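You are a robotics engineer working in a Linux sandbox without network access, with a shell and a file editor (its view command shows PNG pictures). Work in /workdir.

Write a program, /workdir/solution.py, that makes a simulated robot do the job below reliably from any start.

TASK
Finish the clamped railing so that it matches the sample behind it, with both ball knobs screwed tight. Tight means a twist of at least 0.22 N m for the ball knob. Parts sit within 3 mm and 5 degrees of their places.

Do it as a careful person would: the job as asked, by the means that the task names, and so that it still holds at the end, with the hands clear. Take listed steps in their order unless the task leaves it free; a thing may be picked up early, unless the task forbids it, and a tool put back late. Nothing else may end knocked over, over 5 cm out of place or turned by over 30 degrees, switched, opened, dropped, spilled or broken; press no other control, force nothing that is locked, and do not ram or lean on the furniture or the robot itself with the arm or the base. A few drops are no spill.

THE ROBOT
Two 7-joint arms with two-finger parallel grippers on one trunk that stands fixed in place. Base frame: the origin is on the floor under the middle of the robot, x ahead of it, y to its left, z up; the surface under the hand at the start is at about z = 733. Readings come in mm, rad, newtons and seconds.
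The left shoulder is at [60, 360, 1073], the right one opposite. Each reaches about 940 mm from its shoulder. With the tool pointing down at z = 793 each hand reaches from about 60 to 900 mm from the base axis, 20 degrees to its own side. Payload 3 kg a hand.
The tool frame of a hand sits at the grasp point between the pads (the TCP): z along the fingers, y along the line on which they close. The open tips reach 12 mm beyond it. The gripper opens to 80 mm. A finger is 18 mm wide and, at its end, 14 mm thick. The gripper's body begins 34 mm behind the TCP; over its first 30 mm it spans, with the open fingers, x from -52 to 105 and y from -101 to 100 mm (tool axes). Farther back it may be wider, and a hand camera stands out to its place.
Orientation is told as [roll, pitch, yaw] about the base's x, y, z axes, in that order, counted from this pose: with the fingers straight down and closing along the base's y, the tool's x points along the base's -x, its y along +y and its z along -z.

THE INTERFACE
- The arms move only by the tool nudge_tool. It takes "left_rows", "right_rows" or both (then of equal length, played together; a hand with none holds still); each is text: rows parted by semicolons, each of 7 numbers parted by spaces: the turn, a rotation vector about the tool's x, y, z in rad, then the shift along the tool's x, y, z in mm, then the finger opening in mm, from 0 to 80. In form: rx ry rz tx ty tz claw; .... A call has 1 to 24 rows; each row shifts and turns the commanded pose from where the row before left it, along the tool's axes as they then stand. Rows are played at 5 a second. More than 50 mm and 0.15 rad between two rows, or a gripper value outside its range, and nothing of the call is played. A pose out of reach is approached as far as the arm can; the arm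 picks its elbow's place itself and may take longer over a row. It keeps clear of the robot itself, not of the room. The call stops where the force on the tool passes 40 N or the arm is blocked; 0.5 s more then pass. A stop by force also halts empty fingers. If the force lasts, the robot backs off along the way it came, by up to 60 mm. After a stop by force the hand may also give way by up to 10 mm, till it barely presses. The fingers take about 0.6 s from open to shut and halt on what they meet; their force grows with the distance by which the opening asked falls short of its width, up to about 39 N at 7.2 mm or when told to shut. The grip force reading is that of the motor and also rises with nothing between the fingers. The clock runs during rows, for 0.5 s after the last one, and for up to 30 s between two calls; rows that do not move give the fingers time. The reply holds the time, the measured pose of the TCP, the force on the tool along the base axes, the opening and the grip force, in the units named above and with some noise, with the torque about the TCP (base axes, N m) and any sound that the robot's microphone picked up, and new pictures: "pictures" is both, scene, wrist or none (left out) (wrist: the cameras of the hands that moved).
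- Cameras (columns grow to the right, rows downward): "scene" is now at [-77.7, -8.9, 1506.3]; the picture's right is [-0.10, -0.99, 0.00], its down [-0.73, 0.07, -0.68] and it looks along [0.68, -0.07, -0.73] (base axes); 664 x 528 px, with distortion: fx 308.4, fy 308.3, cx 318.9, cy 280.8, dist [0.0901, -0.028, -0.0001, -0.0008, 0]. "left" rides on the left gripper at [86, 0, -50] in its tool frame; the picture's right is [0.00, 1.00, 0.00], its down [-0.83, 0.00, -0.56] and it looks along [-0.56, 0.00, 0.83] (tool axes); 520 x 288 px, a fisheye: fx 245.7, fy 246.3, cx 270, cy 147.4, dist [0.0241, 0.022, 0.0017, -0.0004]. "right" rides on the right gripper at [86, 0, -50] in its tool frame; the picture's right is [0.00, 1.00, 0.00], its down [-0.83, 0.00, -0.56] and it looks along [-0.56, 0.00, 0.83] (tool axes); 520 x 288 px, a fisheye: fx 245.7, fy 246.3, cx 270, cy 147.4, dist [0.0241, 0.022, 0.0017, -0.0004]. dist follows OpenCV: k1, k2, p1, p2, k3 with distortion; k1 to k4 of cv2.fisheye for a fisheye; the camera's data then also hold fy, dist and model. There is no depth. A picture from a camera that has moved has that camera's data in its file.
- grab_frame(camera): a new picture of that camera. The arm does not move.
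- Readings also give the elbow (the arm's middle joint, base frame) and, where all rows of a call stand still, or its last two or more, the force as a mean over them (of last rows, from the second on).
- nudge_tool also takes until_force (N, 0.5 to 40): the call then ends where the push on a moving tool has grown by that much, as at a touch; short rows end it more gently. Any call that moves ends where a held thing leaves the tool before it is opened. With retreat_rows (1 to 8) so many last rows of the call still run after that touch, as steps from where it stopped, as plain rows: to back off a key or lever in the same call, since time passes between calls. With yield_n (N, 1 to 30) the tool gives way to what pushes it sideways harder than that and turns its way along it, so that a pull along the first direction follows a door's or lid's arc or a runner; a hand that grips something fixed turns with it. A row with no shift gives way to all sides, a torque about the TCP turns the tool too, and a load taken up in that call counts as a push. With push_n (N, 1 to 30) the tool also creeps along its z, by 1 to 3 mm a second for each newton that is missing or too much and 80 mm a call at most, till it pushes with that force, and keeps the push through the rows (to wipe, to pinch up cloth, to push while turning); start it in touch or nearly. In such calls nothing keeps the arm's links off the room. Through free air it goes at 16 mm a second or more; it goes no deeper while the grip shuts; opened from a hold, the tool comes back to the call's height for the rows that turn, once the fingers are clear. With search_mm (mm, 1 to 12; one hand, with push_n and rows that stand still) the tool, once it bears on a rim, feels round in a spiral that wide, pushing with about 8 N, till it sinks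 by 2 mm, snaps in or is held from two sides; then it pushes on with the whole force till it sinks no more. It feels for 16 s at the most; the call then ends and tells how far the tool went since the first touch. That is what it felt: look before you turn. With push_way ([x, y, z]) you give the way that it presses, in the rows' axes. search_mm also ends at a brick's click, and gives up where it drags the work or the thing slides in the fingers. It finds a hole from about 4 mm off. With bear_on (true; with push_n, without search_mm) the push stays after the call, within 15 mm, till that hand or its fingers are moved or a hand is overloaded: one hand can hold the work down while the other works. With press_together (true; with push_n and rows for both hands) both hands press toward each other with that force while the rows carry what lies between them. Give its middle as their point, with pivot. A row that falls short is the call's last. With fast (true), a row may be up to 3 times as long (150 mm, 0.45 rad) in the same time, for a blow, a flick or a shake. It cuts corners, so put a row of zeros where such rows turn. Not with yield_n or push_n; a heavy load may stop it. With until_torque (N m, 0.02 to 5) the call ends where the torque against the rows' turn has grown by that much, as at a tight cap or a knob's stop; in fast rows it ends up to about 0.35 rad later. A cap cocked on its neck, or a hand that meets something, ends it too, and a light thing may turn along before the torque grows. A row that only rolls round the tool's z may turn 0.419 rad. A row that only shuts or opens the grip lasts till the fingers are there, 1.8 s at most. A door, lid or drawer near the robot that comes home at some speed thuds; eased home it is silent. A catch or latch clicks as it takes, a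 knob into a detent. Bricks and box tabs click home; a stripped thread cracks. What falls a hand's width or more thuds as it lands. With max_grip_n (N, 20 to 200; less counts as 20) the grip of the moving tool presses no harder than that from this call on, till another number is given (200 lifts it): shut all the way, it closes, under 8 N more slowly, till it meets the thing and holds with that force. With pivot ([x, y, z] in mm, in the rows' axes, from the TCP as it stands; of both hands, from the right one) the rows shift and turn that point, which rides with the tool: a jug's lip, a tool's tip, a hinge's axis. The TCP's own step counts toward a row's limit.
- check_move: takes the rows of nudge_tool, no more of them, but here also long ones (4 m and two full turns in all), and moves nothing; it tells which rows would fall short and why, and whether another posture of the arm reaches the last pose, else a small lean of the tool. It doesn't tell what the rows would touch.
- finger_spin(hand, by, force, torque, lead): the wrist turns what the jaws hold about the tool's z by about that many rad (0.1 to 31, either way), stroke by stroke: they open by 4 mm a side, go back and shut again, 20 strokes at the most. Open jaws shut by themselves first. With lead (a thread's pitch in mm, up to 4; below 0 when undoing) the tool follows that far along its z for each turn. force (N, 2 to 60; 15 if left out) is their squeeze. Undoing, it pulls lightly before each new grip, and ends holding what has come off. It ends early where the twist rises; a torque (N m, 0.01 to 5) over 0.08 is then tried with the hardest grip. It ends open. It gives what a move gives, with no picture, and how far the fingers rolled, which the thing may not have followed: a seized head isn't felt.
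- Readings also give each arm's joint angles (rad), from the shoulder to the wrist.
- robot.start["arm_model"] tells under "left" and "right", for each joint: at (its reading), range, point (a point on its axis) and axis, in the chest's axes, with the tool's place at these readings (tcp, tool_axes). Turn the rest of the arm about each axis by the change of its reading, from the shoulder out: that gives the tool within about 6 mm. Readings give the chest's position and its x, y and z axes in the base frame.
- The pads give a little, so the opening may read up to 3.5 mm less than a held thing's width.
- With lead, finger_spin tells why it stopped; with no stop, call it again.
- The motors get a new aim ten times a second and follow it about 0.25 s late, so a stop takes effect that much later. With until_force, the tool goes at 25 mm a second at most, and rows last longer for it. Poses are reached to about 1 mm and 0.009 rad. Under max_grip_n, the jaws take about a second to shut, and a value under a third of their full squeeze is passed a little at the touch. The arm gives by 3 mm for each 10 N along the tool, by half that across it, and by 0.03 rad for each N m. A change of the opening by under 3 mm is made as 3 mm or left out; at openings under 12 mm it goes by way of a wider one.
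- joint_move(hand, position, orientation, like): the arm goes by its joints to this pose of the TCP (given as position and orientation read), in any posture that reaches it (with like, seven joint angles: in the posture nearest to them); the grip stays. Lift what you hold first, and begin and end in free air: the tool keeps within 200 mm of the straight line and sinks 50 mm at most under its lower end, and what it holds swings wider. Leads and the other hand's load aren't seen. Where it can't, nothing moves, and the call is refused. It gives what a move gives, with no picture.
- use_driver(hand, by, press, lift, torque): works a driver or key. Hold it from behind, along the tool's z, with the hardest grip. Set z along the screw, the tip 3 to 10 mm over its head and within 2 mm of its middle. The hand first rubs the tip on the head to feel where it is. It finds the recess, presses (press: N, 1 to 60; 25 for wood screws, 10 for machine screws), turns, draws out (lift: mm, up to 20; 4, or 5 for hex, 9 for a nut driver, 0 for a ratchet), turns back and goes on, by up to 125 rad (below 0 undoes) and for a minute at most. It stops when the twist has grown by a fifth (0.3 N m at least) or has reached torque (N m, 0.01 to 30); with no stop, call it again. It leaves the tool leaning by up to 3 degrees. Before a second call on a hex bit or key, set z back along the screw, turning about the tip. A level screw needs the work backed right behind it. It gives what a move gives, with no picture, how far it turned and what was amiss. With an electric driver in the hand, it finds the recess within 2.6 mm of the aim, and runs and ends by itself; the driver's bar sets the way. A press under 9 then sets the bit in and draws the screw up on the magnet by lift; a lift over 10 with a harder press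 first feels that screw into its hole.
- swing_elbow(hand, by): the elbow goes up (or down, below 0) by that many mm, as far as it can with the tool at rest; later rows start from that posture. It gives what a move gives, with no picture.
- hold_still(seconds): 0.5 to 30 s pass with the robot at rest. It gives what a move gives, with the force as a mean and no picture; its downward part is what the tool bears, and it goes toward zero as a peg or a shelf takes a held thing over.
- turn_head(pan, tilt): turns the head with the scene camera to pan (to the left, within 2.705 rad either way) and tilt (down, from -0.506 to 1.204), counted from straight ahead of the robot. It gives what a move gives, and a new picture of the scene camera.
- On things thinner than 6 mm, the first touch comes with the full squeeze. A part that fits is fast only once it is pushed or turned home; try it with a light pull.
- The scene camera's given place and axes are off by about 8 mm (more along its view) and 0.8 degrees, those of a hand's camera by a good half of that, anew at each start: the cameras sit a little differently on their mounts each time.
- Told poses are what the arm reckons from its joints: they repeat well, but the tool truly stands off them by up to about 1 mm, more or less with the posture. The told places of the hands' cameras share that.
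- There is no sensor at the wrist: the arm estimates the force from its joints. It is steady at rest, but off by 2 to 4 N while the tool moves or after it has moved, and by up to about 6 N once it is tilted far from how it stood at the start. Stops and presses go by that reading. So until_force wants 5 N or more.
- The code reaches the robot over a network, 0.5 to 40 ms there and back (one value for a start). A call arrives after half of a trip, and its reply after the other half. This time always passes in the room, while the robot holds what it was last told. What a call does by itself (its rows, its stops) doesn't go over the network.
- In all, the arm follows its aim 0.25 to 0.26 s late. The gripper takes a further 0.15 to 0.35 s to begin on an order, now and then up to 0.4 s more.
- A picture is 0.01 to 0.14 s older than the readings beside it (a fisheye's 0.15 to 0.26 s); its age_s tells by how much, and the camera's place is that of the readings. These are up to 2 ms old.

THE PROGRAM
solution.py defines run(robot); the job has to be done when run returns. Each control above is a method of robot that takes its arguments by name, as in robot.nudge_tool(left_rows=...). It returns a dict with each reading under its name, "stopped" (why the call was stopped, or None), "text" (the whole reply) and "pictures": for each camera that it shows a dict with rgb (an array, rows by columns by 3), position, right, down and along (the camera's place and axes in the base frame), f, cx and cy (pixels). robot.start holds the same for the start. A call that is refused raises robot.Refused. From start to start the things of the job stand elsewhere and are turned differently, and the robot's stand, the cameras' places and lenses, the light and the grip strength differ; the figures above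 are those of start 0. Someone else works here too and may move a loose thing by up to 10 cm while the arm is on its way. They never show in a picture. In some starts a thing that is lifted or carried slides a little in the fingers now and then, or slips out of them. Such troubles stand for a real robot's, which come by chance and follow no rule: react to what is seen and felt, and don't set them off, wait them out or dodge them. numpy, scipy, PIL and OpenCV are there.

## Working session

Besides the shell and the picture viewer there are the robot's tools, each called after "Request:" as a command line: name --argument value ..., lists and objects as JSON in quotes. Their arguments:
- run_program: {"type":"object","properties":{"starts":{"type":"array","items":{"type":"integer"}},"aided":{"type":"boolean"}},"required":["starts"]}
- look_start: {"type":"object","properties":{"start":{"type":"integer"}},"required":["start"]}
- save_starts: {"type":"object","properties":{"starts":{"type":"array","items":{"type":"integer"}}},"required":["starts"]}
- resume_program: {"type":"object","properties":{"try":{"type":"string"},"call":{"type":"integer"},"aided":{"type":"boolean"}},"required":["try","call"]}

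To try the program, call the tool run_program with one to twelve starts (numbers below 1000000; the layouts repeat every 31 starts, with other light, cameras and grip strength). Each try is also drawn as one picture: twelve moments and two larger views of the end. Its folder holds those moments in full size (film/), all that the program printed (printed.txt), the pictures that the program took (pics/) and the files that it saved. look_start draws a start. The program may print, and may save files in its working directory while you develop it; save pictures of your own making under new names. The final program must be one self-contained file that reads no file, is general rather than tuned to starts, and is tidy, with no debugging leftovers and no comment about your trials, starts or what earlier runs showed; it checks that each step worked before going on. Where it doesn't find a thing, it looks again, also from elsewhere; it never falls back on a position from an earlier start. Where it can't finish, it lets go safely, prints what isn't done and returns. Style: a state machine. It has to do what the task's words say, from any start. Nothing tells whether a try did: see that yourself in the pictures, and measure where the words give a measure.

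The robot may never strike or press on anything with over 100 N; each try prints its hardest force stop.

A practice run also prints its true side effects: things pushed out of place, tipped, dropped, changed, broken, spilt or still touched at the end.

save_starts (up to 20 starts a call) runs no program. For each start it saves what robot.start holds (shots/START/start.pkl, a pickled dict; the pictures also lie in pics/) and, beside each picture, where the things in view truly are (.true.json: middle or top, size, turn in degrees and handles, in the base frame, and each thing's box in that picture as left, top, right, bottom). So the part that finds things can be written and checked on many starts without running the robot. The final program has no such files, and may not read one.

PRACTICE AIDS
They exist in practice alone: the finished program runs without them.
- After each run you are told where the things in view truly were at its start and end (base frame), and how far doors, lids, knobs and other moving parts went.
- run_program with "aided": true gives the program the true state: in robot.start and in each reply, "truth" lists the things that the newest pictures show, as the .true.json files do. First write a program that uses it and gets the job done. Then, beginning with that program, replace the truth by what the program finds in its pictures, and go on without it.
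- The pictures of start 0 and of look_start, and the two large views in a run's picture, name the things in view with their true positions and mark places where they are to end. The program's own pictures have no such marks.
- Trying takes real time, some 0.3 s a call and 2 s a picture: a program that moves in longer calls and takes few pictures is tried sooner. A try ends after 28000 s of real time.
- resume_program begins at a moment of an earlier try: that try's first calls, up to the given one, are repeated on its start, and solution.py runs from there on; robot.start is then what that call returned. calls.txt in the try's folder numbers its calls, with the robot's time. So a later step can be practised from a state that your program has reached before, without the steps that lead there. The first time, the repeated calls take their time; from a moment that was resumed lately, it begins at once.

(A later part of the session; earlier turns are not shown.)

```bash
cd /workdir/dev; cat src/07_rig.py src/08_scene.py src/09_tactics.py
```

```text
# ---------------------------------------------------------------- the robot

FREE_PACE, LOADED_PACE, SLOW_PACE = (40, 0.13), (28, 0.1), (10, 0.05)


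class Rig:
    """Keeps the readings and the commanded poses, and turns paths into rows."""

    def __init__(self, robot):
        self.robot, self.readings = robot, dict(robot.start)
        chest = pose(self.readings["chest position"], np.array(self.readings["chest axes"]).T)
        self.arms = {hand: Arm(self.readings["arm_model"][hand], chest) for hand in HANDS}
        self.cameras = {name: Camera(np.repeat([5, 0.009] if name in HANDS else [10, 0.015], 3))
                        for name in HANDS + ("scene",)}
        self.aims = {hand: self.tool(hand) for hand in HANDS}
        self.openings = {hand: min(self.width(hand), 80) for hand in HANDS}
        pictures = self.readings["pictures"]
        self.mounts = {hand: inverse(self.tool(hand)) @ told_pose(pictures[hand]) for hand in HANDS}
        for name, picture in pictures.items():
            self.view(name, picture)

    def call(self, control, **arguments):
        try:
            reply = getattr(self.robot, control)(**arguments)
        except self.robot.Refused as refusal:
            raise Setback(f"{control} was refused: {refusal}") from None
        self.readings.update(reply)
        return reply

    def tool(self, hand):
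        rotation = Rotation.from_euler("xyz", self.readings[f"{hand}_orientation"]).as_matrix()
        return pose(self.readings[f"{hand}_position"], rotation @ TOOL_DOWN)

    def joints(self, hand):
        return np.array(self.readings[f"{hand}_joint angles"], float)

    def width(self, hand):
        return self.readings[f"{hand}_gripper_width"]

    def force(self, hand):
        return np.array(self.readings[f"{hand}_contact_force"], float)

    def other_arm(self, hand):
        """Points along the arm and across the hand that is not this one."""
        other = other_hand(hand)
        across = carried(self.tool(other), np.array([[0, -60, -60], [0, 60, -60], [60, 0, -40]]))
        return np.concatenate([self.arms[other].links(self.joints(other)[None])[0], across])

    def view(self, name, picture):
        boxes = [hand_boxes(self.tool(hand), self.width(hand)) for hand in HANDS]
        for hand in set(HANDS) - {name}:
            arm = self.arms[hand]
            links = arm.links(self.joints(hand)[None])[0]
            links = np.concatenate([links, np.linspace(arm.shoulder, links[0], 4)[:-1]])
            boxes += [(pose(links), np.full((len(links), 3), 65.0)),
                      (self.tool(hand)[None] @ pose([70, 0, -60]), np.array([[40.0, 18, 28]]))]
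        told = self.tool(name) @ self.mounts[name] if name in HANDS else told_pose(picture)
        return View(picture, told, self.cameras[name], joined(*boxes))

    def look(self, name):
        return self.view(name, self.call("grab_frame", camera=name)["pictures"][name])

    def settle_aim(self, hand, aim):
        """The commanded pose cannot be far from the measured one; after a stop it is not known otherwise."""
        tool = self.tool(hand)
        gap = inverse(tool) @ aim
        shift, spin = place(gap), turn_vector(axes(gap))
        believed = np.linalg.norm(shift) < 2.5 and np.linalg.norm(spin) < 0.02
        self.aims[hand] = tool @ pose(np.clip(shift, -0.8, 0.8), turn(np.clip(spin, -0.005, 0.005))) if believed else tool

    def play(self, hand, path, opening=None, **options):
        """Leads the tool through some poses and lets it come to rest; gives why it stopped, if it did."""
        if opening is not None:
            self.openings[hand] = float(np.clip(opening, 0, 80))
        path = list(path)
        path += [path[-1] if path else self.aims[hand]] * 2
        while path:
            part, path = path[:24], path[24:]
            steps = inverse(np.array([self.aims[hand]] + part[:-1])) @ np.array(part)
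            rows = "; ".join(" ".join(f"{x:.5f}" for x in (*spin, *shift, self.openings[hand]))
                             for spin, shift in zip(turn_vector(axes(steps)), place(steps)))
            stopped = self.call("nudge_tool", **{f"{hand}_rows": rows}, **options)["stopped"]
            self.settle_aim(hand, self.tool(hand) if stopped else part[-1])
            if stopped:
                return stopped
        return None

    def glide(self, hand, goal, pace=SLOW_PACE, **options):
        """A straight move; gives why it stopped, if it did."""
        start = self.aims[hand]
        shift, spin = place(goal) - place(start), turn_vector(axes(goal) @ axes(start).T)
        count = int(np.ceil(max(np.linalg.norm(shift) / pace[0], np.linalg.norm(spin) / pace[1], 1)))
        shares = np.arange(1, count + 1)[:, None] / count
        return self.play(hand, pose(place(start) + shares * shift, turn(shares * spin) @ axes(start)), **options)

    def grip(self, hand, *openings):
        """Moves only the fingers, through these openings."""
        self.openings[hand] = float(np.clip(openings[-1], 0, 80))
        rows = "; ".join(f"0 0 0 0 0 0 {opening:.1f}" for opening in np.clip(openings + openings[-1:] * 3, 0, 80))
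        self.call("nudge_tool", **{f"{hand}_rows": rows})

    def holding(self, hand):
        return self.openings[hand] == 0 and self.width(hand) > 7

    def miss(self, hand, goal):
        """How far the tool is from a pose, with 0.01 rad counted as 1 mm."""
        gap = inverse(goal) @ self.tool(hand)
        return max(np.linalg.norm(place(gap)), 100 * np.linalg.norm(turn_vector(axes(gap))))

    def route(self, hand, goal, terrain, load=None, opening=None):
        cloud = hand_cloud(self.width(hand))
        if opening is not None:
            cloud = np.concatenate([cloud, finger_cloud(opening)])
        if load is not None:
            cloud = np.concatenate([cloud, load])
        return find_route(self.arms[hand], self.joints(hand), self.aims[hand], goal, cloud, terrain,
                          self.other_arm(hand), FREE_PACE if load is None else LOADED_PACE)

    def reaches(self, hand, stops, terrain, load=None):
        """Whether there is a route to the first of some poses, and the arm can go straight on through the others."""
        path, arm = self.route(hand, stops[0], terrain, load), self.arms[hand]
        if path is None:
            return False
        last_stretch = arm.poses(steps_along(arm.course(np.array(stops)), *SLOW_PACE))
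        postures = arm.follow(self.joints(hand), np.concatenate([path, last_stretch]))
        return postures is not None and (terrain.link_room(arm.links(postures)) > LINK_GAP).all()

    def travel(self, hand, goal, terrain, load=None, opening=None):
        """Takes the hand, and the points of its load, to a pose through free air; False if there is no way."""
        path = self.route(hand, goal, terrain, load, opening)
        if path is None:
            return False
        stopped = self.play(hand, path, opening)
        if not stopped and 2 < self.miss(hand, goal) < 40:
            stopped = self.glide(hand, goal)
        if stopped or self.miss(hand, goal) > 4:
            raise Setback(f"the {hand} hand did not get there: {stopped or 'it fell short'}")
        return True

    def rest_pose(self, hand):
        arm = self.arms[hand]
        side = np.sign(arm.shoulder[1])
        return arm.poses(np.array([arm.shoulder[0] + 330, arm.shoulder[1] + side * 230, 1140, 0, 0, side * 0.3]))

    def park(self, hand, terrain):
        """Takes a hand to its side of the table, and the arm to an easy posture."""
        rest, arm = self.rest_pose(hand), self.arms[hand]
        easy = arm.solve(rest[None])[0][0]
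        if self.miss(hand, rest) > 5 and not self.travel(hand, rest, terrain, opening=80):
            high = arm.course(self.aims[hand])
            high[:3] = arm.drawn_in(high, 1180)[:3]
            self.glide(hand, shifted(self.aims[hand], 60 * UP), until_force=15)
            self.glide(hand, arm.poses(high), LOADED_PACE)
        if np.abs(self.joints(hand) - easy).max() > 0.25 and place(self.tool(hand))[2] > 1100:
            angles = Rotation.from_matrix(axes(rest) @ TOOL_DOWN).as_euler("xyz")
            self.call("joint_move", hand=hand, position=place(rest).tolist(), orientation=angles.tolist(), like=easy.tolist())
            self.settle_aim(hand, rest)
        if self.miss(hand, rest) > 30:
            raise Setback(f"the {hand} hand did not get back to its side")

    def viewpoints(self, hand, points, distance, terrain, boxes, earlier):
        """Tool poses from which a hand's camera sees some points, best first; unlike the earlier views if it can."""
        arm, target = self.arms[hand], points.mean(0)
        leans = [(0, 0)] + [size * yawed(a)[:2, 0] for size in (0.3, 0.6) for a in np.arange(6) * np.pi / 3]
        course = np.array([[0, 0, 0, *lean, yaw] for lean in leans for yaw in np.arange(12) * np.pi / 6])
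        rotations = axes(arm.poses(course))
        sight = rotations @ unit(np.array([-0.46, 0, 0.89]))
        ranges = distance * np.array([1, 1.25, 1.55, 1.9])[:, None, None]
        tools = pose(target - ranges * sight - rotations @ place(HAND_CAMERA), rotations).reshape(-1, 4, 4)
        tools = tools[(place(tools)[:, 0] > 300) & (terrain.room(carried(tools, hand_cloud(80)[::2])) >= 20)
                      & (place(tools)[:, 2] > TABLE + 90)]
        if len(tools):
            joints, slack = arm.solve(tools)
            links = arm.links(joints)
            tools = tools[(slack > 0.15) & (terrain.link_room(links) > 25) & clear_of_arm(links, tools, self.other_arm(hand))]
        if not len(tools):
            return tools
        cameras = tools @ HAND_CAMERA
        x, y, z = np.moveaxis(carried(inverse(cameras), points), -1, 0)
        seen = (np.abs(np.arctan2(x, np.hypot(y, z))) < 0.85) & (np.abs(np.arctan2(y, z) + 0.08) < 0.43)
        seen &= ~hidden(place(cameras)[:, None], points, boxes)
        score = 4 * seen.mean(1) - 1.5 * np.log(np.linalg.norm(place(cameras) - target, axis=1) / distance)
        score -= 0.5 * angle_between(tools[:, :3, 2], -UP)
        score -= np.linalg.norm((arm.course(tools) - arm.course(self.aims[hand])) * [1, 1, 1, 200, 200, 150], axis=1) / 900
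        if earlier:
            apart = [angle_between(place(cameras) - target, view.eye - target)
                     + 0.5 * np.linalg.norm(turn_vector(axes(cameras) @ axes(view.pose).T), axis=1) for view in earlier]
            score += 2 * np.minimum(np.min(apart, axis=0), 1.3)
        return tools[np.argsort(-score)]

    def look_at(self, hand, points, distance, terrain, boxes, earlier=()):
        """A picture of some points by a hand's camera, or None if the hand finds no place for it."""
        for tool in self.viewpoints(hand, points, distance, terrain, boxes, earlier)[:6]:
            if self.travel(hand, tool, terrain, opening=80):
                return self.look(hand)
        return None
# ---------------------------------------------------------------- what is known of the table

def guard(low, high, at=pose()):
    """A block of space to keep out of."""
    return Thing(Shape("guard", [block(low, high, "other", 100)]), at)


class Scene:
    """Finds and keeps the poses of the frame, the fixed things round it and the parts."""

    def __init__(self, rig):
        self.rig, self.frame, self.surveyed = rig, None, False
        self.fixtures, self.loose, self.seats = [], [], []

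    def fitted(self):
        return [seat.part for seat in self.seats if seat.part]

    def things(self, but=None):
        return [thing for thing in self.fixtures + self.loose + self.fitted() if thing is not but]

    def missing(self):
        """The shapes of the parts that are neither fitted nor known to lie somewhere."""
        shapes = [seat.shape for seat in self.seats if not seat.part]
        for part in self.loose:
            shapes.remove(part.shape)
        return shapes

    def open_seats(self):
        """The empty seats whose turn it is."""
        empty = [seat for seat in self.seats if not seat.part]
        return [seat for seat in empty if seat.stage == empty[0].stage]

    def guards(self):
        """Wherever something may stand that has not been found yet."""
        if self.frame is None:
            return [guard((350, -800, TABLE), (1150, 800, TABLE + 320))]
        zones = [((-450, -400, -36), (450, -120, 290)), ((-700, -120, -36), (700, 400, 30)),
                 ((-700, -120, -36), (-250, 400, 160)), ((250, -120, -36), (700, 400, 160))]
        return [guard(*zone, self.frame) for zone in zones if not self.surveyed]

    def terrain(self, but=None, extra=()):
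        return Terrain(self.things(but) + self.guards() + list(extra))

    def park(self):
        terrain = self.terrain()
        for hand in HANDS:
            self.rig.park(hand, terrain)

    def locate(self):
        """Finds the frame with the head's camera, turning the head if it has to."""
        pan, tilt = self.rig.readings["head pan, tilt"]
        for turn_by in (0, -0.3, 0.3, -0.6, 0.6):
            if turn_by:
                self.rig.call("turn_head", pan=pan + turn_by, tilt=tilt)
            view = self.rig.look("scene")
            self.frame = find_frame(view)
            if self.frame is not None:
                self.fixtures = [Thing(FRAME, self.frame)]
                return
        raise Setback("the frame is not in sight")

    def tour(self, hand, targets, varied=False):
        """Pictures of sets of points, given in the frame's axes, each from some distance."""
        terrain, boxes, views = self.terrain(), solids(self.things()), []
        for points, distance in targets:
            view = self.rig.look_at(hand, carried(self.frame, points), distance, terrain, boxes, views if varied else ())
            views += [view] if view else []
        return views

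    def table_views(self, close_ups=False, distance=330):
        """Pictures of the whole table by all cameras; with close_ups, also of the frame's holes from several sides."""
        holes = grid(SLOT_X, [0], [2])
        whole = np.concatenate([holes, grid([-POST_X, POST_X], [0], [STUD_TOP])])
        zones = [((0, 100, 200, 300), (-48, -90, -160)), ((250, 370, 490), (-120, 20, 160)), ((0, 120, 240), (50, 150, 280))]
        views = [self.rig.look("scene")]
        for hand, side in zip(HANDS, (1, -1)):
            if close_ups:
                views += self.tour(hand, [(whole, 330), (holes, 200), (holes, 280), (holes, 240)], varied=True)
            views += self.tour(hand, [(grid(side * np.array(xs), ys, [-20]), distance) for xs, ys in zones])
            self.rig.park(hand, self.terrain())
        return views

    def calibrate(self, views):
        """Fits the frame and the mounts of the cameras to each other."""
        fit = fit_shape(FRAME, self.frame, views, solids([]), level_prior(TABLE + FRAME_FOOT, give=0.5),
                        (30, 22, 16, 12, 8, 6, 4, 2.5, 2), list(self.rig.cameras.values()))
        if fit.support < 0.55:
            for camera in self.rig.cameras.values():
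                camera.adjust(np.zeros(6))
            raise Setback("the cameras do not agree on where the frame is")
        self.frame = self.fixtures[0].pose = fit.pose

    def read_pattern(self, views):
        """Finds the sample and learns from it which baluster goes where."""
        sample = find_sample(views, self.frame)
        if sample is None:
            raise Setback("the sample is not in sight")
        boxes = solids(self.fixtures)
        pattern = read_sample(views, sample, boxes)
        for hand in HANDS:
            if pattern is None:
                points = carried(inverse(self.frame) @ sample, grid(SLOT_X, [0], [30, 120]))
                views = views + self.tour(hand, [(points, 300), (points, 380)], varied=True)
                self.rig.park(hand, self.terrain())
                pattern = read_sample(views, sample, boxes)
        if pattern is None:
            raise Setback("the sample's balusters cannot be made out")
        self.fixtures.append(Thing(SAMPLE, sample))
        self.seats = railing_seats(pattern)

    def take_stock(self, views):
        """Forgets the loose parts and finds them anew, with the racks that are not known yet."""
        for seat in self.seats:
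            if seat.part and self.gone(seat.part, views):
                seat.part, seat.tight = None, False
        self.loose = []
        racks = [shape for shape in (LONG_RACK, SHORT_RACK) if all(thing.shape is not shape for thing in self.fixtures)]
        for thing in find_parts(views, self.frame, self.things(), self.missing() + racks):
            (self.fixtures if thing.shape in racks else self.loose).append(thing)
        self.surveyed = self.surveyed or not self.missing()

    def gone(self, thing, views):
        """Whether views that have a thing's place in sight do not show it there."""
        found = [find_edges(view, thing.shape, thing.pose, solids(self.things(thing)), 4) for view in views]
        shown = sum((edges.weights > 0.3).sum() for edges in found)
        due = sum(((edges.weights > 0.3) | edges.due).sum() for edges in found)
        return due > 0.3 * len(outline(thing.shape, np.array([300.0, 0, 300]))[0]) and shown < 0.35 * due

    def refit(self, part, views):
        """Corrects a loose part's pose by new views; False if they do not show it about there."""
        def prior(at):
            change = aligning(part.shape, part.pose, at)
            return np.append(turn_vector(axes(change))[:2] / 0.01, (at[2, 3] - part.pose[2, 3]) / 0.7)

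        fit = fit_shape(part.shape, part.pose, views, solids(self.things(part)), prior, (8, 5, 3, 2))
        if trusted(fit) and fit.error < 1.5:
            part.pose = fit.pose
        return trusted(fit)

    def frame_in(self, views, boxes):
        """The frame's pose as some views show it, which takes out what they are off by."""
        fit = fit_shape(FRAME, self.frame, views, boxes, near_prior(self.frame, 1.0, 0.001), (3, 2))
        return fit.pose if trusted(fit) else self.frame
# ---------------------------------------------------------------- what to do next

@dataclass
class Step:
    """A hold on a part and what for: to fit it into a seat, to roll it by a stroke, or else to lay it aside."""
    part: Thing
    hold: Hold
    seat: Seat = None
    stroke: np.ndarray = None


def approach_stops(tool):
    """Where the tool pauses on its way down to a pose: high over it, just clear of the part, and there."""
    near = shifted(tool, 30 * way_out(tool))
    return [shifted(near, 65 * UP), near, tool]


class Tactics:
    """Offers next steps, the most useful first."""

    def __init__(self, scene, planner):
        self.scene, self.planner = scene, planner

    def later_terrain(self, part, seats):
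        """The terrain, without one part, once some seats are filled."""
        return self.scene.terrain(part, [Thing(s.shape, self.scene.frame @ s.local) for s in seats if not s.part])

    def finished_terrain(self, part):
        return self.later_terrain(part, [seat for seat in self.scene.seats if seat.stage == 0])

    def fits(self, part, seat):
        """The holds with which a part goes into a seat when its turn has come."""
        terrain = self.later_terrain(part, [other for other in self.scene.seats if other.stage < seat.stage])
        return self.planner.holds(seat.shape, self.scene.frame @ seat.local, terrain, fitting_grips(seat))

    def next_fits(self, part):
        """The best few holds that take a part into any empty seat of its shape, scored by the worst seat."""
        seats = [seat for seat in self.scene.seats if seat.shape is part.shape and not seat.part]
        tables = [{(fit.hand, fit.grip): fit for fit in self.fits(part, seat)} for seat in seats]
        fits = [replace(fit, score=min(table[key].score if key in table else -3 for table in tables))
                for key, fit in tables[0].items() if part.shape not in PRESSES or abs(fit.grip.pitch) < 0.9]
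        return sorted(fits, key=lambda fit: -fit.score)[:6]

    def lying_on(self, part):
        """The balusters that are propped up on a part."""
        propped = [other for other in self.scene.loose if other is not part and other.shape in PRESSES
                   and not upright(other.pose) and other.pose[2, 3] > max(part.pose[2, 3], TABLE + 16) + 4]
        return [other for other in propped if Terrain([other]).room(carried(part.pose, part.shape.skin)) < 2.5]

    def hemmed_in(self, part):
        """Whether a part has no fair hold at all, or would lose it once the balusters stand."""
        later = best_score(self.planner.picks(part, self.finished_terrain(part)))
        if later > GOOD:
            return False
        now = best_score(self.planner.picks(part, self.scene.terrain(part)))
        return later < now - 0.2 or (part.shape in PRESSES and not upright(part.pose))

    def direct(self, part, seat, least):
        """Steps that take a part to a seat in one grip."""
        fits = {(fit.hand, fit.grip): fit.score for fit in self.fits(part, seat)}
        picks = self.planner.holds(part.shape, part.pose, self.scene.terrain(part), fitting_grips(seat))
        scores = [(pick.score + fits[pick.hand, pick.grip], pick) for pick in picks
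                  if min(pick.score, fits.get((pick.hand, pick.grip), -np.inf) + 1) > least]
        return [(score, Step(part, pick, seat)) for score, pick in scores]

    def aside(self, part, picks):
        """Steps that lay a part where it is easy to fit from."""
        holds = [hold for hand in HANDS for hold in [pick for pick in picks if pick.hand == hand][:4]]
        pairs = self.planner.way_stations(part, holds, self.next_fits(part), self.scene.frame, self.finished_terrain(part))
        return [Step(part, hold) for hold in {id(hold): hold for hold, _ in pairs}.values()]

    def freeing(self, part):
        """Steps that get a part out of where it lies: by a grip, by rolling it, or by clearing its neighbours."""
        for other in self.lying_on(part):
            yield from self.freeing(other)
        terrain = self.scene.terrain(part)
        picks = self.planner.picks(part, terrain)
        score = best_score(picks)
        if score > FAIR:
            yield from self.aside(part, picks)
        if part.shape in PRESSES and not upright(part.pose):
            rolls = [Step(part, hold, stroke=stroke) for hold, stroke in self.planner.rolls(part, terrain) if hold.score > score + 0.3]
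            yield from rolls[:8]
        for other in self.scene.loose:
            if other is not part and Terrain([other]).room(footprint(part.shape, part.pose)) < 35:
                yield from self.aside(other, self.planner.picks(other, self.scene.terrain(other)))
        if score <= FAIR:
            yield from self.aside(part, picks)

    def steps(self):
        seats = self.scene.open_seats()
        due = [part for part in self.scene.loose if any(seat.shape is part.shape for seat in seats)]
        if seats[0].stage == 0:
            hemmed = [part for part in self.scene.loose if self.hemmed_in(part)]
            for part in sorted(hemmed, key=lambda part: -best_score(self.planner.picks(part, self.scene.terrain(part)))):
                yield from self.freeing(part)
        for shape in dict.fromkeys(seat.shape for seat in seats):
            parts = [part for part in due if part.shape is shape]
            for least in (GOOD - 0.3, -np.inf):
                for seat in (seat for seat in seats if seat.shape is shape):
                    options = [option for part in parts if not self.lying_on(part) for option in self.direct(part, seat, least)]
                    yield from (step for _, step in sorted(options, key=lambda option: -option[0])[:6])
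                for part in parts:
                    if least == -np.inf or not (upright(part.pose) or part.laid):
                        yield from self.freeing(part)
```

```bash
cd /workdir/dev; cat src/10_job.py; cat tail_log.py; cat t18.py
```

```text
# ---------------------------------------------------------------- the job, as a state machine

class Job:
    """Each state does a step, checks it and returns the next state; a Setback leads to recover."""
    MOST_SETBACKS, MOST_STEPS, MOST_VAIN_SURVEYS = 30, 70, 3
    HOVER = 12.0
    PECKS = np.array([(0, 0, 0), (0, 0, 0), (3.5, 0, 0), (-3.5, 0, 0), (0, 3.5, 0), (0, -3.5, 0)])
    TIGHT_TWIST, THREAD_PITCH = 0.35, 1.25

    def __init__(self, robot):
        self.rig = Rig(robot)
        self.scene, self.planner = Scene(self.rig), Planner(self.rig.arms)
        self.tactics = Tactics(self.scene, self.planner)
        self.step = self.held = self.helper = None
        self.setbacks = self.steps_taken = self.vain_surveys = 0

    # ------------------------------------------------------------ looking

    def study(self):
        """Finds the frame, calibrates the cameras on it, reads the sample and finds the parts."""
        self.scene.park()
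        self.scene.locate()
        views = self.scene.table_views(close_ups=True)
        self.scene.calibrate(views)
        self.scene.read_pattern(views)
        self.scene.take_stock(views)
        return self.survey if self.scene.missing() else self.choose

    def survey(self):
        """Looks over the table again, and from other distances as long as a part is missing."""
        self.scene.park()
        views = []
        for distance in (330, 240, 440):
            views += self.scene.table_views(distance=distance)
            self.scene.take_stock(views)
            if not self.scene.missing():
                break
        return self.choose

    def choose(self):
        scene, rig = self.scene, self.rig
        scene.park()
        self.step = self.helper = None
        self.steps_taken += 1
        if self.steps_taken > self.MOST_STEPS:
            return self.give_up
        view = rig.look("scene")
        if not self.vain_surveys and any(scene.gone(thing, [view]) for thing in scene.loose + scene.fitted()):
            self.vain_surveys += 1
            return self.survey
        for seat in scene.seats:
            if seat.shape is KNOB and seat.part and not seat.tight:
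                return self.return_to_knob
        if not scene.open_seats():
            return self.inspect
        terrain = scene.terrain()
        for step in self.tactics.steps():
            if rig.reaches(step.hold.hand, approach_stops(step.hold.tool), terrain):
                self.step, self.vain_surveys = step, 0
                return self.pick if step.stroke is None else self.roll
        self.vain_surveys += 1
        return self.survey if self.vain_surveys <= self.MOST_VAIN_SURVEYS else self.give_up

    # ------------------------------------------------------------ taking hold

    def home_in(self):
        """Brings the hand to just over its hold, correcting it by two pictures; gives the hold's tool pose."""
        scene, rig, part, hold = self.scene, self.rig, self.step.part, self.step.hold
        hand, tool, planned = hold.hand, hold.tool, part.pose
        if not rig.travel(hand, approach_stops(tool)[0], scene.terrain(), opening=max(hold.opening, 50)):
            raise Setback(f"there is no way to the {part.shape.name}")
        views = []
        for opening in (max(hold.opening, 50), hold.opening):
            views.append(rig.look(hand))
            near_by = [other for other in scene.loose if np.linalg.norm(place(other.pose) - place(tool)) < 250]
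            if not scene.refit(part, views) or any(scene.gone(other, views[-1:]) for other in near_by):
                raise Setback(f"the {part.shape.name}, or a thing beside it, is no longer where it was")
            if apart(part.shape, part.pose, planned) > 8:
                return None
            tool = aligning(part.shape, planned, part.pose) @ hold.tool
            if rig.glide(hand, approach_stops(tool)[1], opening=opening, **({} if views[1:] else {"until_force": 15})):
                raise Setback(f"the hand met something over the {part.shape.name}")
        return tool

    def pick(self):
        rig, part, hold = self.rig, self.step.part, self.step.hold
        hand, tool = hold.hand, self.home_in()
        if tool is None:
            return self.choose
        self.planner.failed.append(tool)
        if rig.glide(hand, tool, until_force=10) and rig.miss(hand, tool) > 4:
            raise Setback(f"the fingers met something beside the {part.shape.name}")
        rig.grip(hand, *np.arange(hold.opening, hold.grip.width, -5), 0)
        if not rig.holding(hand):
            raise Setback(f"the fingers shut beside the {part.shape.name}")
        self.scene.loose.remove(part)
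        self.held = inverse(hold.tool) @ hold.part_pose
        high, near, _ = approach_stops(rig.aims[hand])
        stopped = rig.glide(hand, near, until_force=20) or rig.glide(hand, high)
        if stopped:
            raise Setback(f"the {part.shape.name} did not come up: {stopped}")
        self.measure([rig.look(hand)])
        self.planner.failed.pop()
        return self.carry

    def roll(self):
        """Presses on a baluster with shut fingertips and draws them sideways; it rolls half as far."""
        scene, rig, part, stroke = self.scene, self.rig, self.step.part, self.step.stroke
        hand, tool = self.step.hold.hand, self.home_in()
        if tool is None:
            return self.choose
        self.planner.failed.append(tool)
        rig.glide(hand, shifted(tool, 4 * UP))
        if not rig.glide(hand, shifted(tool, -6 * UP), (2, 0.05), until_force=8) or rig.miss(hand, tool) > 5:
            raise Setback(f"the fingertips did not find the top of the {part.shape.name}")
        rig.glide(hand, shifted(rig.aims[hand], stroke), (3, 0.05), until_force=12)
        rig.glide(hand, shifted(rig.aims[hand], 6 * UP), (2, 0.05))
        rig.glide(hand, shifted(rig.aims[hand], 90 * UP), opening=50)
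        before, part.pose = part.pose, shifted(part.pose, stroke / 2)
        if not scene.refit(part, [rig.look(hand)]):
            raise Setback(f"the {part.shape.name} did not roll as it should")
        if apart(part.shape, part.pose, before) > 3:
            self.planner.failed.pop()
        return self.choose

    def measure(self, views):
        """Finds how the held part lies in the hand, also after it has slid or swung."""
        rig, part, hand = self.rig, self.step.part, self.step.hold.hand
        if not rig.holding(hand):
            raise Setback(f"the {part.shape.name} has left the fingers")
        tool, boxes, fits = rig.tool(hand), solids(self.scene.things()), []
        for swing, slide in itertools.product((0, -0.2, 0.2, -0.45, 0.45, -0.8, 0.8, -1.2, 1.2), (0, -10, 10)):
            guess = tool @ pose(rotation=turn([0, swing, 0])) @ self.held @ pose(slide * np.eye(3)[2 * part.shape.round])
            fits.append(fit_shape(part.shape, guess, views, boxes, near_prior(guess, [5, 1, 5], [0.04, 0.1, 0.04]), (8, 5, 3, 2)))
            if trusted(fits[-1]) and fits[-1].support > 0.7:
                break
        best = max(fits, key=lambda fit: fit.count * trusted(fit))
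        if trusted(best):
            self.held = inverse(tool) @ best.pose
        part.pose = tool @ self.held
        return trusted(best)

    # ------------------------------------------------------------ putting down

    def grip_in_use(self):
        width = self.rig.width(self.step.hold.hand) + 1
        return replace(self.step.hold.grip, tool=inverse(self.held), width=width, span=width, skew=pose(), merit=0)

    def carry(self):
        """Takes the part over its seat; if it has none or cannot get there, over a free spot of the table."""
        rig, step, terrain = self.rig, self.step, self.scene.terrain()
        hand, shape, grip = step.hold.hand, step.part.shape, self.grip_in_use()
        load = carried(self.held, shape.cloud)

        def goes_to(goal, lift, tries):
            for hold in self.planner.holds(shape, goal, terrain, [grip], [hand], tries):
                over = shifted(hold.tool, lift * UP)
                if rig.reaches(hand, [over, hold.tool], terrain, load):
                    step.hold = replace(hold, grip=step.hold.grip)
                    return rig.travel(hand, over, terrain, load)
            return False

        if step.seat and goes_to(self.scene.frame @ step.seat.local, step.seat.entry + self.HOVER, 12):
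            return self.fit
        step.seat = None
        stations = self.planner.way_stations(step.part, [replace(step.hold, grip=grip)], self.tactics.next_fits(step.part),
                                             self.scene.frame, self.tactics.finished_terrain(step.part))
        for _, spot in stations:
            if goes_to(spot, 30, 2):
                return self.lay_down
        raise Setback(f"there is no place for the {shape.name}")

    def straighten(self, goal, lift):
        """Moves the hand so that the part hangs lift mm over a pose; gives how far it was off."""
        rig, part, hand = self.rig, self.step.part, self.step.hold.hand
        over = shifted(goal, lift * UP)
        change, off = aligning(part.shape, part.pose, over), apart(part.shape, part.pose, over)
        aim = change @ rig.aims[hand]
        if not self.scene.terrain().room(carried(shifted(aim, -lift * UP), BODY_CLOUD)):
            raise Setback(f"the {part.shape.name} lies too far askew in the fingers")
        if off > 0.5 and rig.glide(hand, aim):
            raise Setback(f"the {part.shape.name} met something")
        part.pose = rig.tool(hand) @ self.held
        return off

    def lower(self, height, force):
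        """Lowers the part till it bears; gives how far it then is over a height."""
        rig, part, hand = self.rig, self.step.part, self.step.hold.hand
        rig.glide(hand, shifted(rig.aims[hand], (height - 3 - part.pose[2, 3]) * UP), (5, 0.05), until_force=force)
        if not rig.holding(hand):
            raise Setback(f"the {part.shape.name} has left the fingers")
        part.pose = rig.tool(hand) @ self.held
        return part.pose[2, 3] - height

    def let_go(self):
        rig, hand = self.rig, self.step.hold.hand
        rig.grip(hand, rig.width(hand) + 4, max(self.step.hold.opening, rig.width(hand) + 7))
        self.held = None
        high, near, _ = approach_stops(rig.aims[hand])
        if rig.glide(hand, near, until_force=15) or rig.glide(hand, high):
            raise Setback("the hand caught on something as it left")

    def lay_down(self):
        scene, rig, part, hold = self.scene, self.rig, self.step.part, self.step.hold
        self.measure([rig.look(hold.hand)])
        self.straighten(hold.part_pose, 30)
        if self.lower(hold.part_pose[2, 3], 8) > 12:
            raise Setback(f"something is in the way under the {part.shape.name}")
        self.let_go()
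        part.pose, part.laid = hold.part_pose, True
        scene.loose.append(part)
        if not scene.refit(part, [rig.look(hold.hand)]):
            raise Setback(f"the {part.shape.name} did not stay where it was laid")
        return self.choose

    # ------------------------------------------------------------ fitting

    def close_views(self, at):
        """Pictures of the part in work by the working hand and, where it finds a place to look from, the other."""
        rig, hand, shape = self.rig, self.step.hold.hand, self.step.part.shape
        views, helper = [rig.look(hand)], other_hand(hand)
        if self.helper:
            return views + [rig.look(helper)]
        terrain = self.scene.terrain(extra=[Thing(shape, at)])
        boxes = joined(solids(self.scene.things(self.step.part)), hand_boxes(rig.tool(hand), 40))
        view = rig.look_at(helper, carried(at, shape.cloud[::max(1, len(shape.cloud) // 20)]), 260, terrain, boxes, views)
        self.helper = helper if view else None
        return views + [view] if view else views

    def fit(self):
        """Lines the part up over its seat by sight and lowers it; tries again, and beside, if it stays high."""
        scene, rig, part, seat, hand = self.scene, self.rig, self.step.part, self.step.seat, self.step.hold.hand
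        lift, local = seat.entry + self.HOVER, inverse(scene.frame) @ self.step.hold.part_pose
        for peck in self.PECKS:
            for _ in range(3):
                views = self.close_views(rig.tool(hand) @ self.held)
                seen = self.measure(views)
                goal = shifted(scene.frame_in(views, solids([part] + scene.things(scene.fixtures[0]))) @ local, peck)
                if self.straighten(goal, lift) < 5 or not seen:
                    break
            above = self.lower(goal[2, 3], 15 if part.shape is RAIL else 10)
            if part.shape is KNOB and 8.5 < above < 15:
                rig.play(hand, [], push_n=10, search_mm=5)
                above = (rig.tool(hand) @ self.held)[2, 3] - goal[2, 3]
            if above < (9 if part.shape is KNOB else 3):
                return self.screw if part.shape is KNOB else self.release
            rig.glide(hand, shifted(rig.aims[hand], (lift - above) * UP), until_force=20)
        raise Setback(f"the {part.shape.name} does not go into its place")

    def confirm(self, seat, part):
        """Checks by sight that a part sits in its seat."""
        scene, at = self.scene, self.scene.frame @ seat.local
        views = self.close_views(at)
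        boxes = solids(scene.things(part))
        fit = fit_shape(part.shape, at, views, boxes, near_prior(at, 2, 0.02), (8, 5, 3, 2))
        at = scene.frame_in(views, solids(scene.things(scene.fixtures[0]))) @ seat.local
        if not trusted(fit) or apart(part.shape, fit.pose, at) > 4:
            raise Setback(f"the {part.shape.name} does not sit in its place")

    def release(self):
        part, seat = self.step.part, self.step.seat
        self.let_go()
        seat.part, part.pose = part, self.scene.frame @ seat.local
        self.confirm(seat, part)
        return self.choose

    def screw(self):
        """Turns the knob down its stud till the twist has twice reached the mark."""
        rig, part, seat, hand = self.rig, self.step.part, self.step.seat, self.step.hold.hand
        seat.part, part.pose, self.held = part, self.scene.frame @ seat.local, None
        marks = 0
        for _ in range(10):
            reply = rig.call("finger_spin", hand=hand, by=14, force=15, torque=self.TIGHT_TWIST, lead=self.THREAD_PITCH)
            rig.settle_aim(hand, rig.tool(hand))
            rig.openings[hand] = rig.width(hand)
            marks = marks + 1 if "torque asked" in (reply["stopped"] or "") else 0
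            if marks == 2:
                break
        self.let_go()
        self.confirm(seat, part)
        if marks < 2:
            raise Setback("the ball knob does not come tight")
        seat.tight = True
        return self.choose

    def return_to_knob(self):
        """Takes a hand back to a knob that is on its stud but not known to be tight."""
        scene, rig = self.scene, self.rig
        seat = next(seat for seat in scene.seats if seat.shape is KNOB and seat.part and not seat.tight)
        for hold in self.planner.holds(KNOB, seat.part.pose, scene.terrain(seat.part), fitting_grips(seat)):
            if rig.reaches(hold.hand, approach_stops(hold.tool), scene.terrain()):
                self.step = Step(seat.part, hold, seat)
                high, _, tool = approach_stops(hold.tool)
                rig.travel(hold.hand, high, scene.terrain(), opening=hold.opening)
                if rig.glide(hold.hand, tool, until_force=10):
                    raise Setback("the fingers met something beside the ball knob")
                return self.screw
        raise Setback("there is no way back to the ball knob")

    # ------------------------------------------------------------ ending

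    def inspect(self):
        print("The railing is finished and both ball knobs are tight.")
        return None

    def recover(self, setback):
        """Backs the hand off; lays down what it still holds, or lets go of it as low as it can."""
        print(f"Setback: {setback}.")
        self.setbacks += 1
        if not self.scene.seats:
            return self.study if self.setbacks < 3 else self.give_up
        return self.back_off

    def back_off(self):
        rig, step = self.rig, self.step
        if step:
            hand = step.hold.hand
            if self.held is not None and rig.holding(hand):
                step.part.troubles += 1
                if step.part.troubles < 3:
                    rig.glide(hand, shifted(rig.aims[hand], 40 * UP), until_force=20)
                    if self.helper:
                        rig.park(self.helper, self.scene.terrain())
                    step.seat = self.helper = None
                    self.measure([rig.look(hand)])
                    return self.carry
                rig.glide(hand, shifted(rig.aims[hand], -400 * UP), until_force=8)
            self.step = self.held = None
            rig.grip(hand, max(rig.width(hand) + 10, 30))
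            high, near, _ = approach_stops(rig.aims[hand])
            rig.glide(hand, near, until_force=20) or rig.glide(hand, high, until_force=20)
        return self.survey if self.setbacks < self.MOST_SETBACKS else self.give_up

    def give_up(self):
        seats = self.scene.seats
        left = [f"a {seat.shape.name} is not in its place" for seat in seats if not seat.part]
        left += ["a ball knob is not tight" for seat in seats if seat.shape is KNOB and seat.part and not seat.tight]
        print("Not done: " + ("; ".join(left) if seats else "the frame and the sample were not made out") + ".")
        try:
            self.scene.park()
        except Setback as setback:
            print(f"The hands are not both clear: {setback}.")
        return None


def run(robot):
    job = Job(robot)
    state = job.study
    while state:
        try:
            state = state()
        except Setback as setback:
            state = job.recover(setback)
import pickle as _pk, time as _tm
np.set_printoptions(suppress=True,linewidth=200,precision=1)
_LOG=[]; _V=[]; _J={}
def _log(*a):
    t=_J['job'].rig.readings.get('time_s',0) if 'job' in _J else 0
    with open('log.txt','a') as f: f.write(f"[{t:.0f}s c{_J.get('calls',0)}] "+' '.join(str(x) for x in a)+'\n')
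def _gs(h): return f"{h.hand[0]}({h.grip.along},{np.degrees(h.grip.pitch):.0f},k{np.degrees(turn_vector(axes(h.grip.skew))[0]):.0f})o{h.opening:.0f}s{h.score:.1f}"
_NAMES={FRAME:'FRAME',SAMPLE:'SAMPLE',VASE:'VASE',BOBBIN:'BOBBIN',KNOB:'KNOB',RAIL:'RAIL',LONG_RACK:'LONG_RACK',SHORT_RACK:'SHORT_RACK'}
_call=Rig.call
def _call2(self,control,**a):
    _J['calls']=_J.get('calls',0)+1
    r=_call(self,control,**a)
    if r.get('stopped') or control=='finger_spin' or r.get('sound') or r.get('sounds'):
        h=a.get('hand') or ('left' if 'left_rows' in a else 'right')
        _log('   ',control,h,{k:v for k,v in a.items() if 'rows' not in k and k!='hand'},'->',r.get('stopped'),np.array(r[h+'_position']),'F',np.array(r[h+'_contact_force']),'w',r[h+'_gripper_width'],r.get('fingers rolled',''),r.get('sound',''),r.get('sounds',''))
    return r
Rig.call=_call2
_view=Rig.view
def _view2(self,name,picture):
    v=_view(self,name,picture); v.index=len(_V)
    _V.append((name,{k:x for k,x in picture.items() if k!='rgb'},cv2.imencode('.png',np.asarray(picture['rgb']))[1],v.told,v.robot_boxes)); return v
Rig.view=_view2
_FITS=[]
_fit=fit_shape
def fit_shape(shape,guess,views,boxes,prior,*a,**k):
    f=_fit(shape,guess,views,boxes,prior,*a,**k)
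    import sys; who=sys._getframe(1).f_code.co_name
    if who in('refit','measure','confirm','frame_in','calibrate'):
        _FITS.append((_NAMES[shape],guess,f.pose,[v.index for v in views],boxes))
        _log(f'      fit#{len(_FITS)-1}',who,_NAMES[shape],[v.index for v in views],f'sup {f.support:.2f} n {f.count} err {f.error:.1f} moved',place(f.pose)-place(guess),f'{apart(shape,f.pose,guess):.1f}')
    return f
_gone=Scene.gone
def _gone2(self,thing,views):
    g=_gone(self,thing,views)
    if g: _FITS.append((_NAMES[thing.shape],thing.pose,thing.pose,[v.index for v in views],solids(self.things(thing)))); _log(f'      GONE fit#{len(_FITS)-1}',thing.shape.name,place(thing.pose),[v.index for v in views])
    return g
Scene.gone=_gone2
_lower=Job.lower
def _lower2(self,*a):
    r=_lower(self,*a); _log('    lower ->',round(r,1)); return r
Job.lower=_lower2
def run(robot):
    job=_J['job']=Job(robot); state=job.study; states=[]
    try:
        while state:
            n=state.__name__; st=job.step; t0=_tm.process_time()
            _log(n.upper(),*((st.part.shape.name,place(st.part.pose),_gs(st.hold),'seat' if st.seat else '',st.stroke if st.stroke is not None else '') if st and n in('pick','roll','fit','lay_down') else ()))
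            sc=job.scene; states.append((n,_J.get('calls',0),sc.frame,[(_NAMES[t.shape],t.pose) for t in sc.fixtures],[(_NAMES[t.shape],t.pose,t.laid) for t in sc.loose],[(s.part is not None,s.tight) for s in sc.seats],{k:x for k,x in job.rig.readings.items() if k not in('pictures','text')}))
            try: state=state()
            except Setback as e: _log('SETBACK',e); state=job.recover(e)
            if _tm.process_time()-t0>15: _log(f'    cpu {_tm.process_time()-t0:.0f}')
    finally:
        _pk.dump({'views':_V,'fits':_FITS,'states':states,'cams':{n:(c.white,c.offset) for n,c in job.rig.cameras.items()},'start':robot.start},open('dump.pkl','wb'))
# offline dry run of the whole plan (no physics)
from S import *
def dry(s):
    j=offline_job(s); sc,rig=j.scene,j.rig; out=[]; t0=time.time()
    def travel(hand,goal,terrain,load=None,opening=None):
        p=rig.route(hand,goal,terrain,load,opening)
        if p is None: return False
        teleport(j,hand,goal,rig.arms[hand].follow(rig.joints(hand),p)[-1]); return True
    rig.travel=travel
    for it in range(25):
        for h in HANDS: teleport(j,h,rig.rest_pose(h)); rig.readings[h+'_gripper_width']=80
        if not sc.open_seats(): out.append('DONE'); break
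        T=sc.terrain(); step=next((st for st in j.tactics.steps() if rig.reaches(st.hold.hand,approach_stops(st.hold.tool),T)),None)
        if step is None: out.append('STUCK'); break
        j.step=step; h=step.hold; tag=step.part.shape.name[:2]+gs(h)
        if step.stroke is not None: step.part.pose=shifted(step.part.pose,step.stroke/2); out.append(f'ROLL{np.linalg.norm(step.stroke)/2:.0f}'+tag); continue
        travel(h.hand,approach_stops(h.tool)[0],T); sc.loose.remove(step.part); j.held=inverse(h.tool)@h.part_pose; rig.readings[h.hand+'_gripper_width']=h.grip.width-1
        want=step.seat
        try: n=j.carry().__name__
        except Setback as e: out.append(tag+'!!'+str(e)); break
        if n=='fit': step.seat.part=step.part; step.part.pose=sc.frame@step.seat.local; out.append((tag if h.score<1 or step.hold.score<0.5 else tag[:3])+(f'>{step.hold.score:.1f}' if step.hold.score<0.5 else '>'))
        else: step.part.pose=step.hold.part_pose; step.part.laid=True; sc.loose.append(step.part); out.append((tag if h.score<1 else tag[:3])+('_NOSEAT' if want else '_'))
    print(s,' '.join(out),f'{time.time()-t0:.0f}s',flush=True)
for s in map(int,sys.argv[1:]): dry(s)
```

```bash
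cd /workdir/dev; cat S.py; cat build.py; cat t13.py; ls /tmp/found*.pkl | wc -l
```

```text
import sys,pickle,json,time,glob; sys.path.insert(0,'/workdir/dev')
import build
open('/tmp/sol_dev.py','w').write(build.source()); sys.path.insert(0,'/tmp')
from sol_dev import *
import sol_dev
np.set_printoptions(suppress=True,linewidth=200,precision=2)
NOBOX=solids([])
def overlay(view,items,boxes=NOBOX,sc=3,crop=None,reach=2.5):
    im=np.clip(view.rgb*150,0,255); im=(255*(im/255)**0.75).astype(np.uint8)[...,::-1]
    im=cv2.resize(im,None,fx=sc,fy=sc,interpolation=cv2.INTER_CUBIC); allp=[]
    for shape,at in items:
        e=find_edges(view,shape,at,boxes,reach)
        if not len(e.points): continue
        px=view.project(carried(at,e.points))[0]; allp.append(px)
        for p,t,w,d in zip(px,e.targets,e.weights,e.due):
            cv2.circle(im,tuple(((p+.5)*sc).astype(int)),1,(0,255,0) if w>.3 else (0,0,255) if d else (255,128,0),-1)
            if w>.3: cv2.line(im,tuple(((p+.5)*sc).astype(int)),tuple(((t+.5)*sc).astype(int)),(0,255,255),1)
    if crop is not None and allp:
        p=np.concatenate(allp); a=np.maximum(p.min(0)-crop,0)*sc; b=(p.max(0)+crop)*sc; im=im[int(a[1]):int(b[1]),int(a[0]):int(b[0])]
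    return im[::-1,::-1].copy() if view.fisheye else im
def sheet(ims,path='/workdir/dev/a.png',W=1900):
    rows=[];cur=[];w=0
    for i in ims:
        if cur and w+i.shape[1]>W: rows.append(cur);cur=[];w=0
        cur.append(i); w+=i.shape[1]+4
    rows.append(cur); out=[]
    for r in rows:
        H=max(i.shape[0] for i in r); x=np.hstack([cv2.copyMakeBorder(i,0,H-i.shape[0]+4,0,4,0) for i in r]); out.append(x)
    Wm=max(o.shape[1] for o in out); cv2.imwrite(path,np.vstack([cv2.copyMakeBorder(o,0,0,0,Wm-o.shape[1],0) for o in out]))
def true_thing(t):
    n=t['name']; c=np.array(t['centre'],float); yaw=np.radians(t['yaw']); tilt=np.radians(t['tilt'])
    if n=='top rail': return Thing(RAIL,pose(c,yawed(yaw)))
    R=yawed(yaw)@turn([tilt,0,0])
    if n.startswith('ball'): return Thing(KNOB,pose(c+4*R[:,2],R))
    return Thing(VASE if n.startswith('brown') else BOBBIN,pose(c,R))
def start(s): return pickle.load(open(f'/workdir/shots/{s}/start.pkl','rb'))
def arms_of(st):
    chest=pose(st['chest position'],np.array(st['chest axes']).T)
    return {h:Arm(st['arm_model'][h],chest) for h in HANDS}
def truth(s):
    d={}
    for c in('scene','left','right'):
        for t in json.load(open(f'/workdir/shots/{s}/pics/000_{c}.true.json'))['things']: d[tuple(t['centre'])]=t
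    ts=list(d.values()); te=sorted([x['centre'] for x in ts if x['name'].startswith('teal')])
    x0,y0=te[0][0]+30,te[0][1]+310
    F=pose([x0,y0,769],yawed(np.pi/2))
    parts=[true_thing(t) for t in ts if t['name'].split()[0] in('brown','teal','top','ball')]
    fixed=[Thing(FRAME,F),Thing(LONG_RACK,pose([x0,y0+310,743])),Thing(SHORT_RACK,pose([x0+5,y0-310,743])),Thing(SAMPLE,pose([x0+260,y0,827],yawed(np.pi/2)))]
    return F,parts,fixed
def load_views(s):
    f=sorted(glob.glob(f'/workdir/runs/*_start{s}/views.pkl'))[-1]; d=pickle.load(open(f,'rb'))
    class R: start=d['start']
    rig=Rig(R); out=[]
    for t,n,p,b,r in d['views']: rig.readings.update(r); out.append((t,n,rig.view(n,p),r))
    return rig,out
def found(s):
    return [Thing(getattr(sol_dev,n),p) for n,p in pickle.load(open(f'/tmp/found{s}.pkl','rb'))]
def gs(h): return f"{h.hand[0]}({h.grip.along},{np.degrees(h.grip.pitch):.0f},k{np.degrees(turn_vector(axes(h.grip.skew))[0]):.0f})o{h.opening:.0f}s{h.score:.1f}"
class Dump:
    def __init__(s,run):
        f=sorted(glob.glob(f'/workdir/runs/*{run}/dump.pkl'))[-1]; s.d=pickle.load(open(f,'rb')); s.cams={}
        for n,(w,o) in s.d['cams'].items(): c=s.cams[n]=Camera(np.ones(6),w); c.adjust(o)
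    def view(s,k):
        n,p,png,told,b=s.d['views'][k]; return View(dict(p,rgb=cv2.imdecode(png,1)),told,s.cams[n],b)
    def fit(s,k):
        n,g,p,vs,b=s.d['fits'][k]; return getattr(sol_dev,n),g,p,[s.view(i) for i in vs],b
    def show(s,*ks,sc=1.8,crop=None,guess=False):
        ims=[]
        for k in ks:
            sh,g,p,vs,b=s.fit(k); ims+=[overlay(v,[(sh,g if guess else p)],b,sc=sc,crop=crop) for v in vs]
        sheet(ims)
    def job(s,k):
        n,c,F,fx,lo,se,r=s.d['states'][k]; j=Job(type('R',(),{'start':s.d['start']})); j.rig.readings.update(r); j.rig.aims={h:j.rig.tool(h) for h in HANDS}
        sc=j.scene; sc.frame=F; sc.surveyed=True; sc.fixtures=[Thing(getattr(sol_dev,n),p) for n,p in fx]; sc.loose=[Thing(getattr(sol_dev,n),p,l) for n,p,l in lo]
        sc.seats=railing_seats([(VASE,True),(BOBBIN,True)]*2+[(VASE,True)])
        for seat,(f,t) in zip(sc.seats,se): seat.part=Thing(seat.shape,F@seat.local) if f else None; seat.tight=t
        return j
def offline_job(s):
    j=Job(type('R',(),{'start':start(s)})); th=found(s); sc=j.scene; sc.frame=th[0].pose; sc.surveyed=True
    sc.fixtures=[t for t in th if t.shape in(FRAME,SAMPLE,LONG_RACK,SHORT_RACK)]; sc.loose=[t for t in th if t not in sc.fixtures]
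    sc.seats=railing_seats([(VASE,True),(BOBBIN,True)]*2+[(VASE,True)]); return j
def teleport(j,h,tool,q=None):
    r=j.rig; q=r.arms[h].solve(tool[None])[0][0] if q is None else q
    r.readings.update({h+'_position':place(tool),h+'_orientation':Rotation.from_matrix(axes(tool)@TOOL_DOWN).as_euler('xyz'),h+'_joint angles':q}); r.aims[h]=tool
import glob,sys
def source(dev=None):
    s='\n\n'.join(open(f).read().rstrip('\n')+'\n' for f in sorted(glob.glob('/workdir/dev/src/*.py')))
    for d in dev or []: s+='\n\n'+open(f'/workdir/dev/{d}.py').read()
    return s
if __name__=='__main__':
    s=source(sys.argv[1:]); compile(s,'solution.py','exec'); open('/workdir/solution.py','w').write(s); print(len(s.split('\n')),'lines')
from S import *
def draw(th,hands=(),sc=0.9):
    F=place(th[0].pose); im=np.full((int(620*sc),int(700*sc),3),255,np.uint8)
    def px(p): return np.stack([(F[1]+480-p[...,1])*sc,(F[0]+390-p[...,0])*sc],-1).astype(np.int32)
    for t in th:
        for pc in t.shape.pieces:
            c=carried(t.pose,pc.corners); col=(0,0,200) if c[:,2].max()>850 else (90,90,90)
            cv2.polylines(im,[cv2.convexHull(px(c))],True,col,1)
    for tool,op in hands:
        for p in px(carried(tool,hand_cloud(op))): cv2.circle(im,tuple(p),1,(0,160,0),-1)
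    return im
if __name__=='__main__':
  ims=[]
  for s in map(int,sys.argv[1:]):
    th=found(s); F=th[0].pose; P=Planner(arms_of(start(s))); t0=time.time()
    im=draw(th); cv2.putText(im,f'{s} {place(F)[:2].round()}',(10,20),0,.6,(0,0,0)); ims.append(im)
    for p in th:
        if p.shape is VASE:
            T=Terrain([q for q in th if q is not p]); f=P.holds(p.shape,p.pose,T)
            if f and f[0].ease>2: continue
            poses=spun_level(p.pose)@spins(VASE,p.pose); G=GRIPS[VASE]
            tools=off_table(np.array([poses@g.tool for g in G])); e=np.array([P.ease(t,g.width,T)[0] for t,g in zip(tools,G)]).ravel(); tools=tools.reshape(-1,4,4)
            k=np.flatnonzero(e>0); line=f'{s} {(place(p.pose)-place(F)).round()} free {len(k)}'
            for h in HANDS:
                if len(k):
                    q,sl=P.arms[h].solve(tools[k]); r=T.room(P.arms[h].links(q)); line+=f' {h}: reach {(sl>.04).sum()} linkroom {sorted(set(r[sl>.04]))}'
            print(line)
  sheet(ims)
31
```

```bash
cd /workdir; python3 dev/build.py tail_log
```

```text
2075 lines
```

Request:
run_program --starts '[0]' --aided true

```text
start 0: the program ran to its end; ended at 1141 s after 359 calls; force stops 0; side effects: none; picture: runs/018_start0/film.png
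truly, at the start (base frame, mm): brown vase baluster middle [463.0, -63.0, 749.0], turned -34.0 degrees; teal bobbin baluster middle [660.0, -410.0, 828.0], turned -90.0 degrees; brown vase baluster middle [792.0, 26.0, 749.0], turned -166.0 degrees; teal bobbin baluster middle [730.0, -410.0, 828.0], turned -90.0 degrees; brown vase baluster middle [820.0, 231.0, 749.0], turned 36.0 degrees; top rail middle [555.0, -91.0, 746.0], turned -84.0 degrees; ball knob middle [497.0, -349.0, 757.0], turned -84.0 degrees; ball knob middle [645.0, -516.0, 757.0], turned -97.0 degrees
truly, at the end (base frame, mm): brown vase baluster middle [689.0, -212.0, 844.0], turned 55.0 degrees; teal bobbin baluster middle [690.0, -44.0, 844.0], turned -44.0 degrees; brown vase baluster middle [690.0, 12.0, 844.0], turned 141.0 degrees; teal bobbin baluster middle [690.0, -156.0, 844.0], turned -39.0 degrees; brown vase baluster middle [690.0, -100.0, 844.0], turned 27.0 degrees; top rail middle [690.0, -100.0, 932.0], turned -90.0 degrees; ball knob middle [690.0, 78.0, 969.0], turned -50.0 degrees; ball knob middle [690.0, -278.0, 969.0], turned -80.0 degrees
Setback: the right hand did not get there: stopped in row 7 (right hand): the held thing left the tool; the commanded pose is now the measured one.
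The railing is finished and both ball knobs are tight.
```

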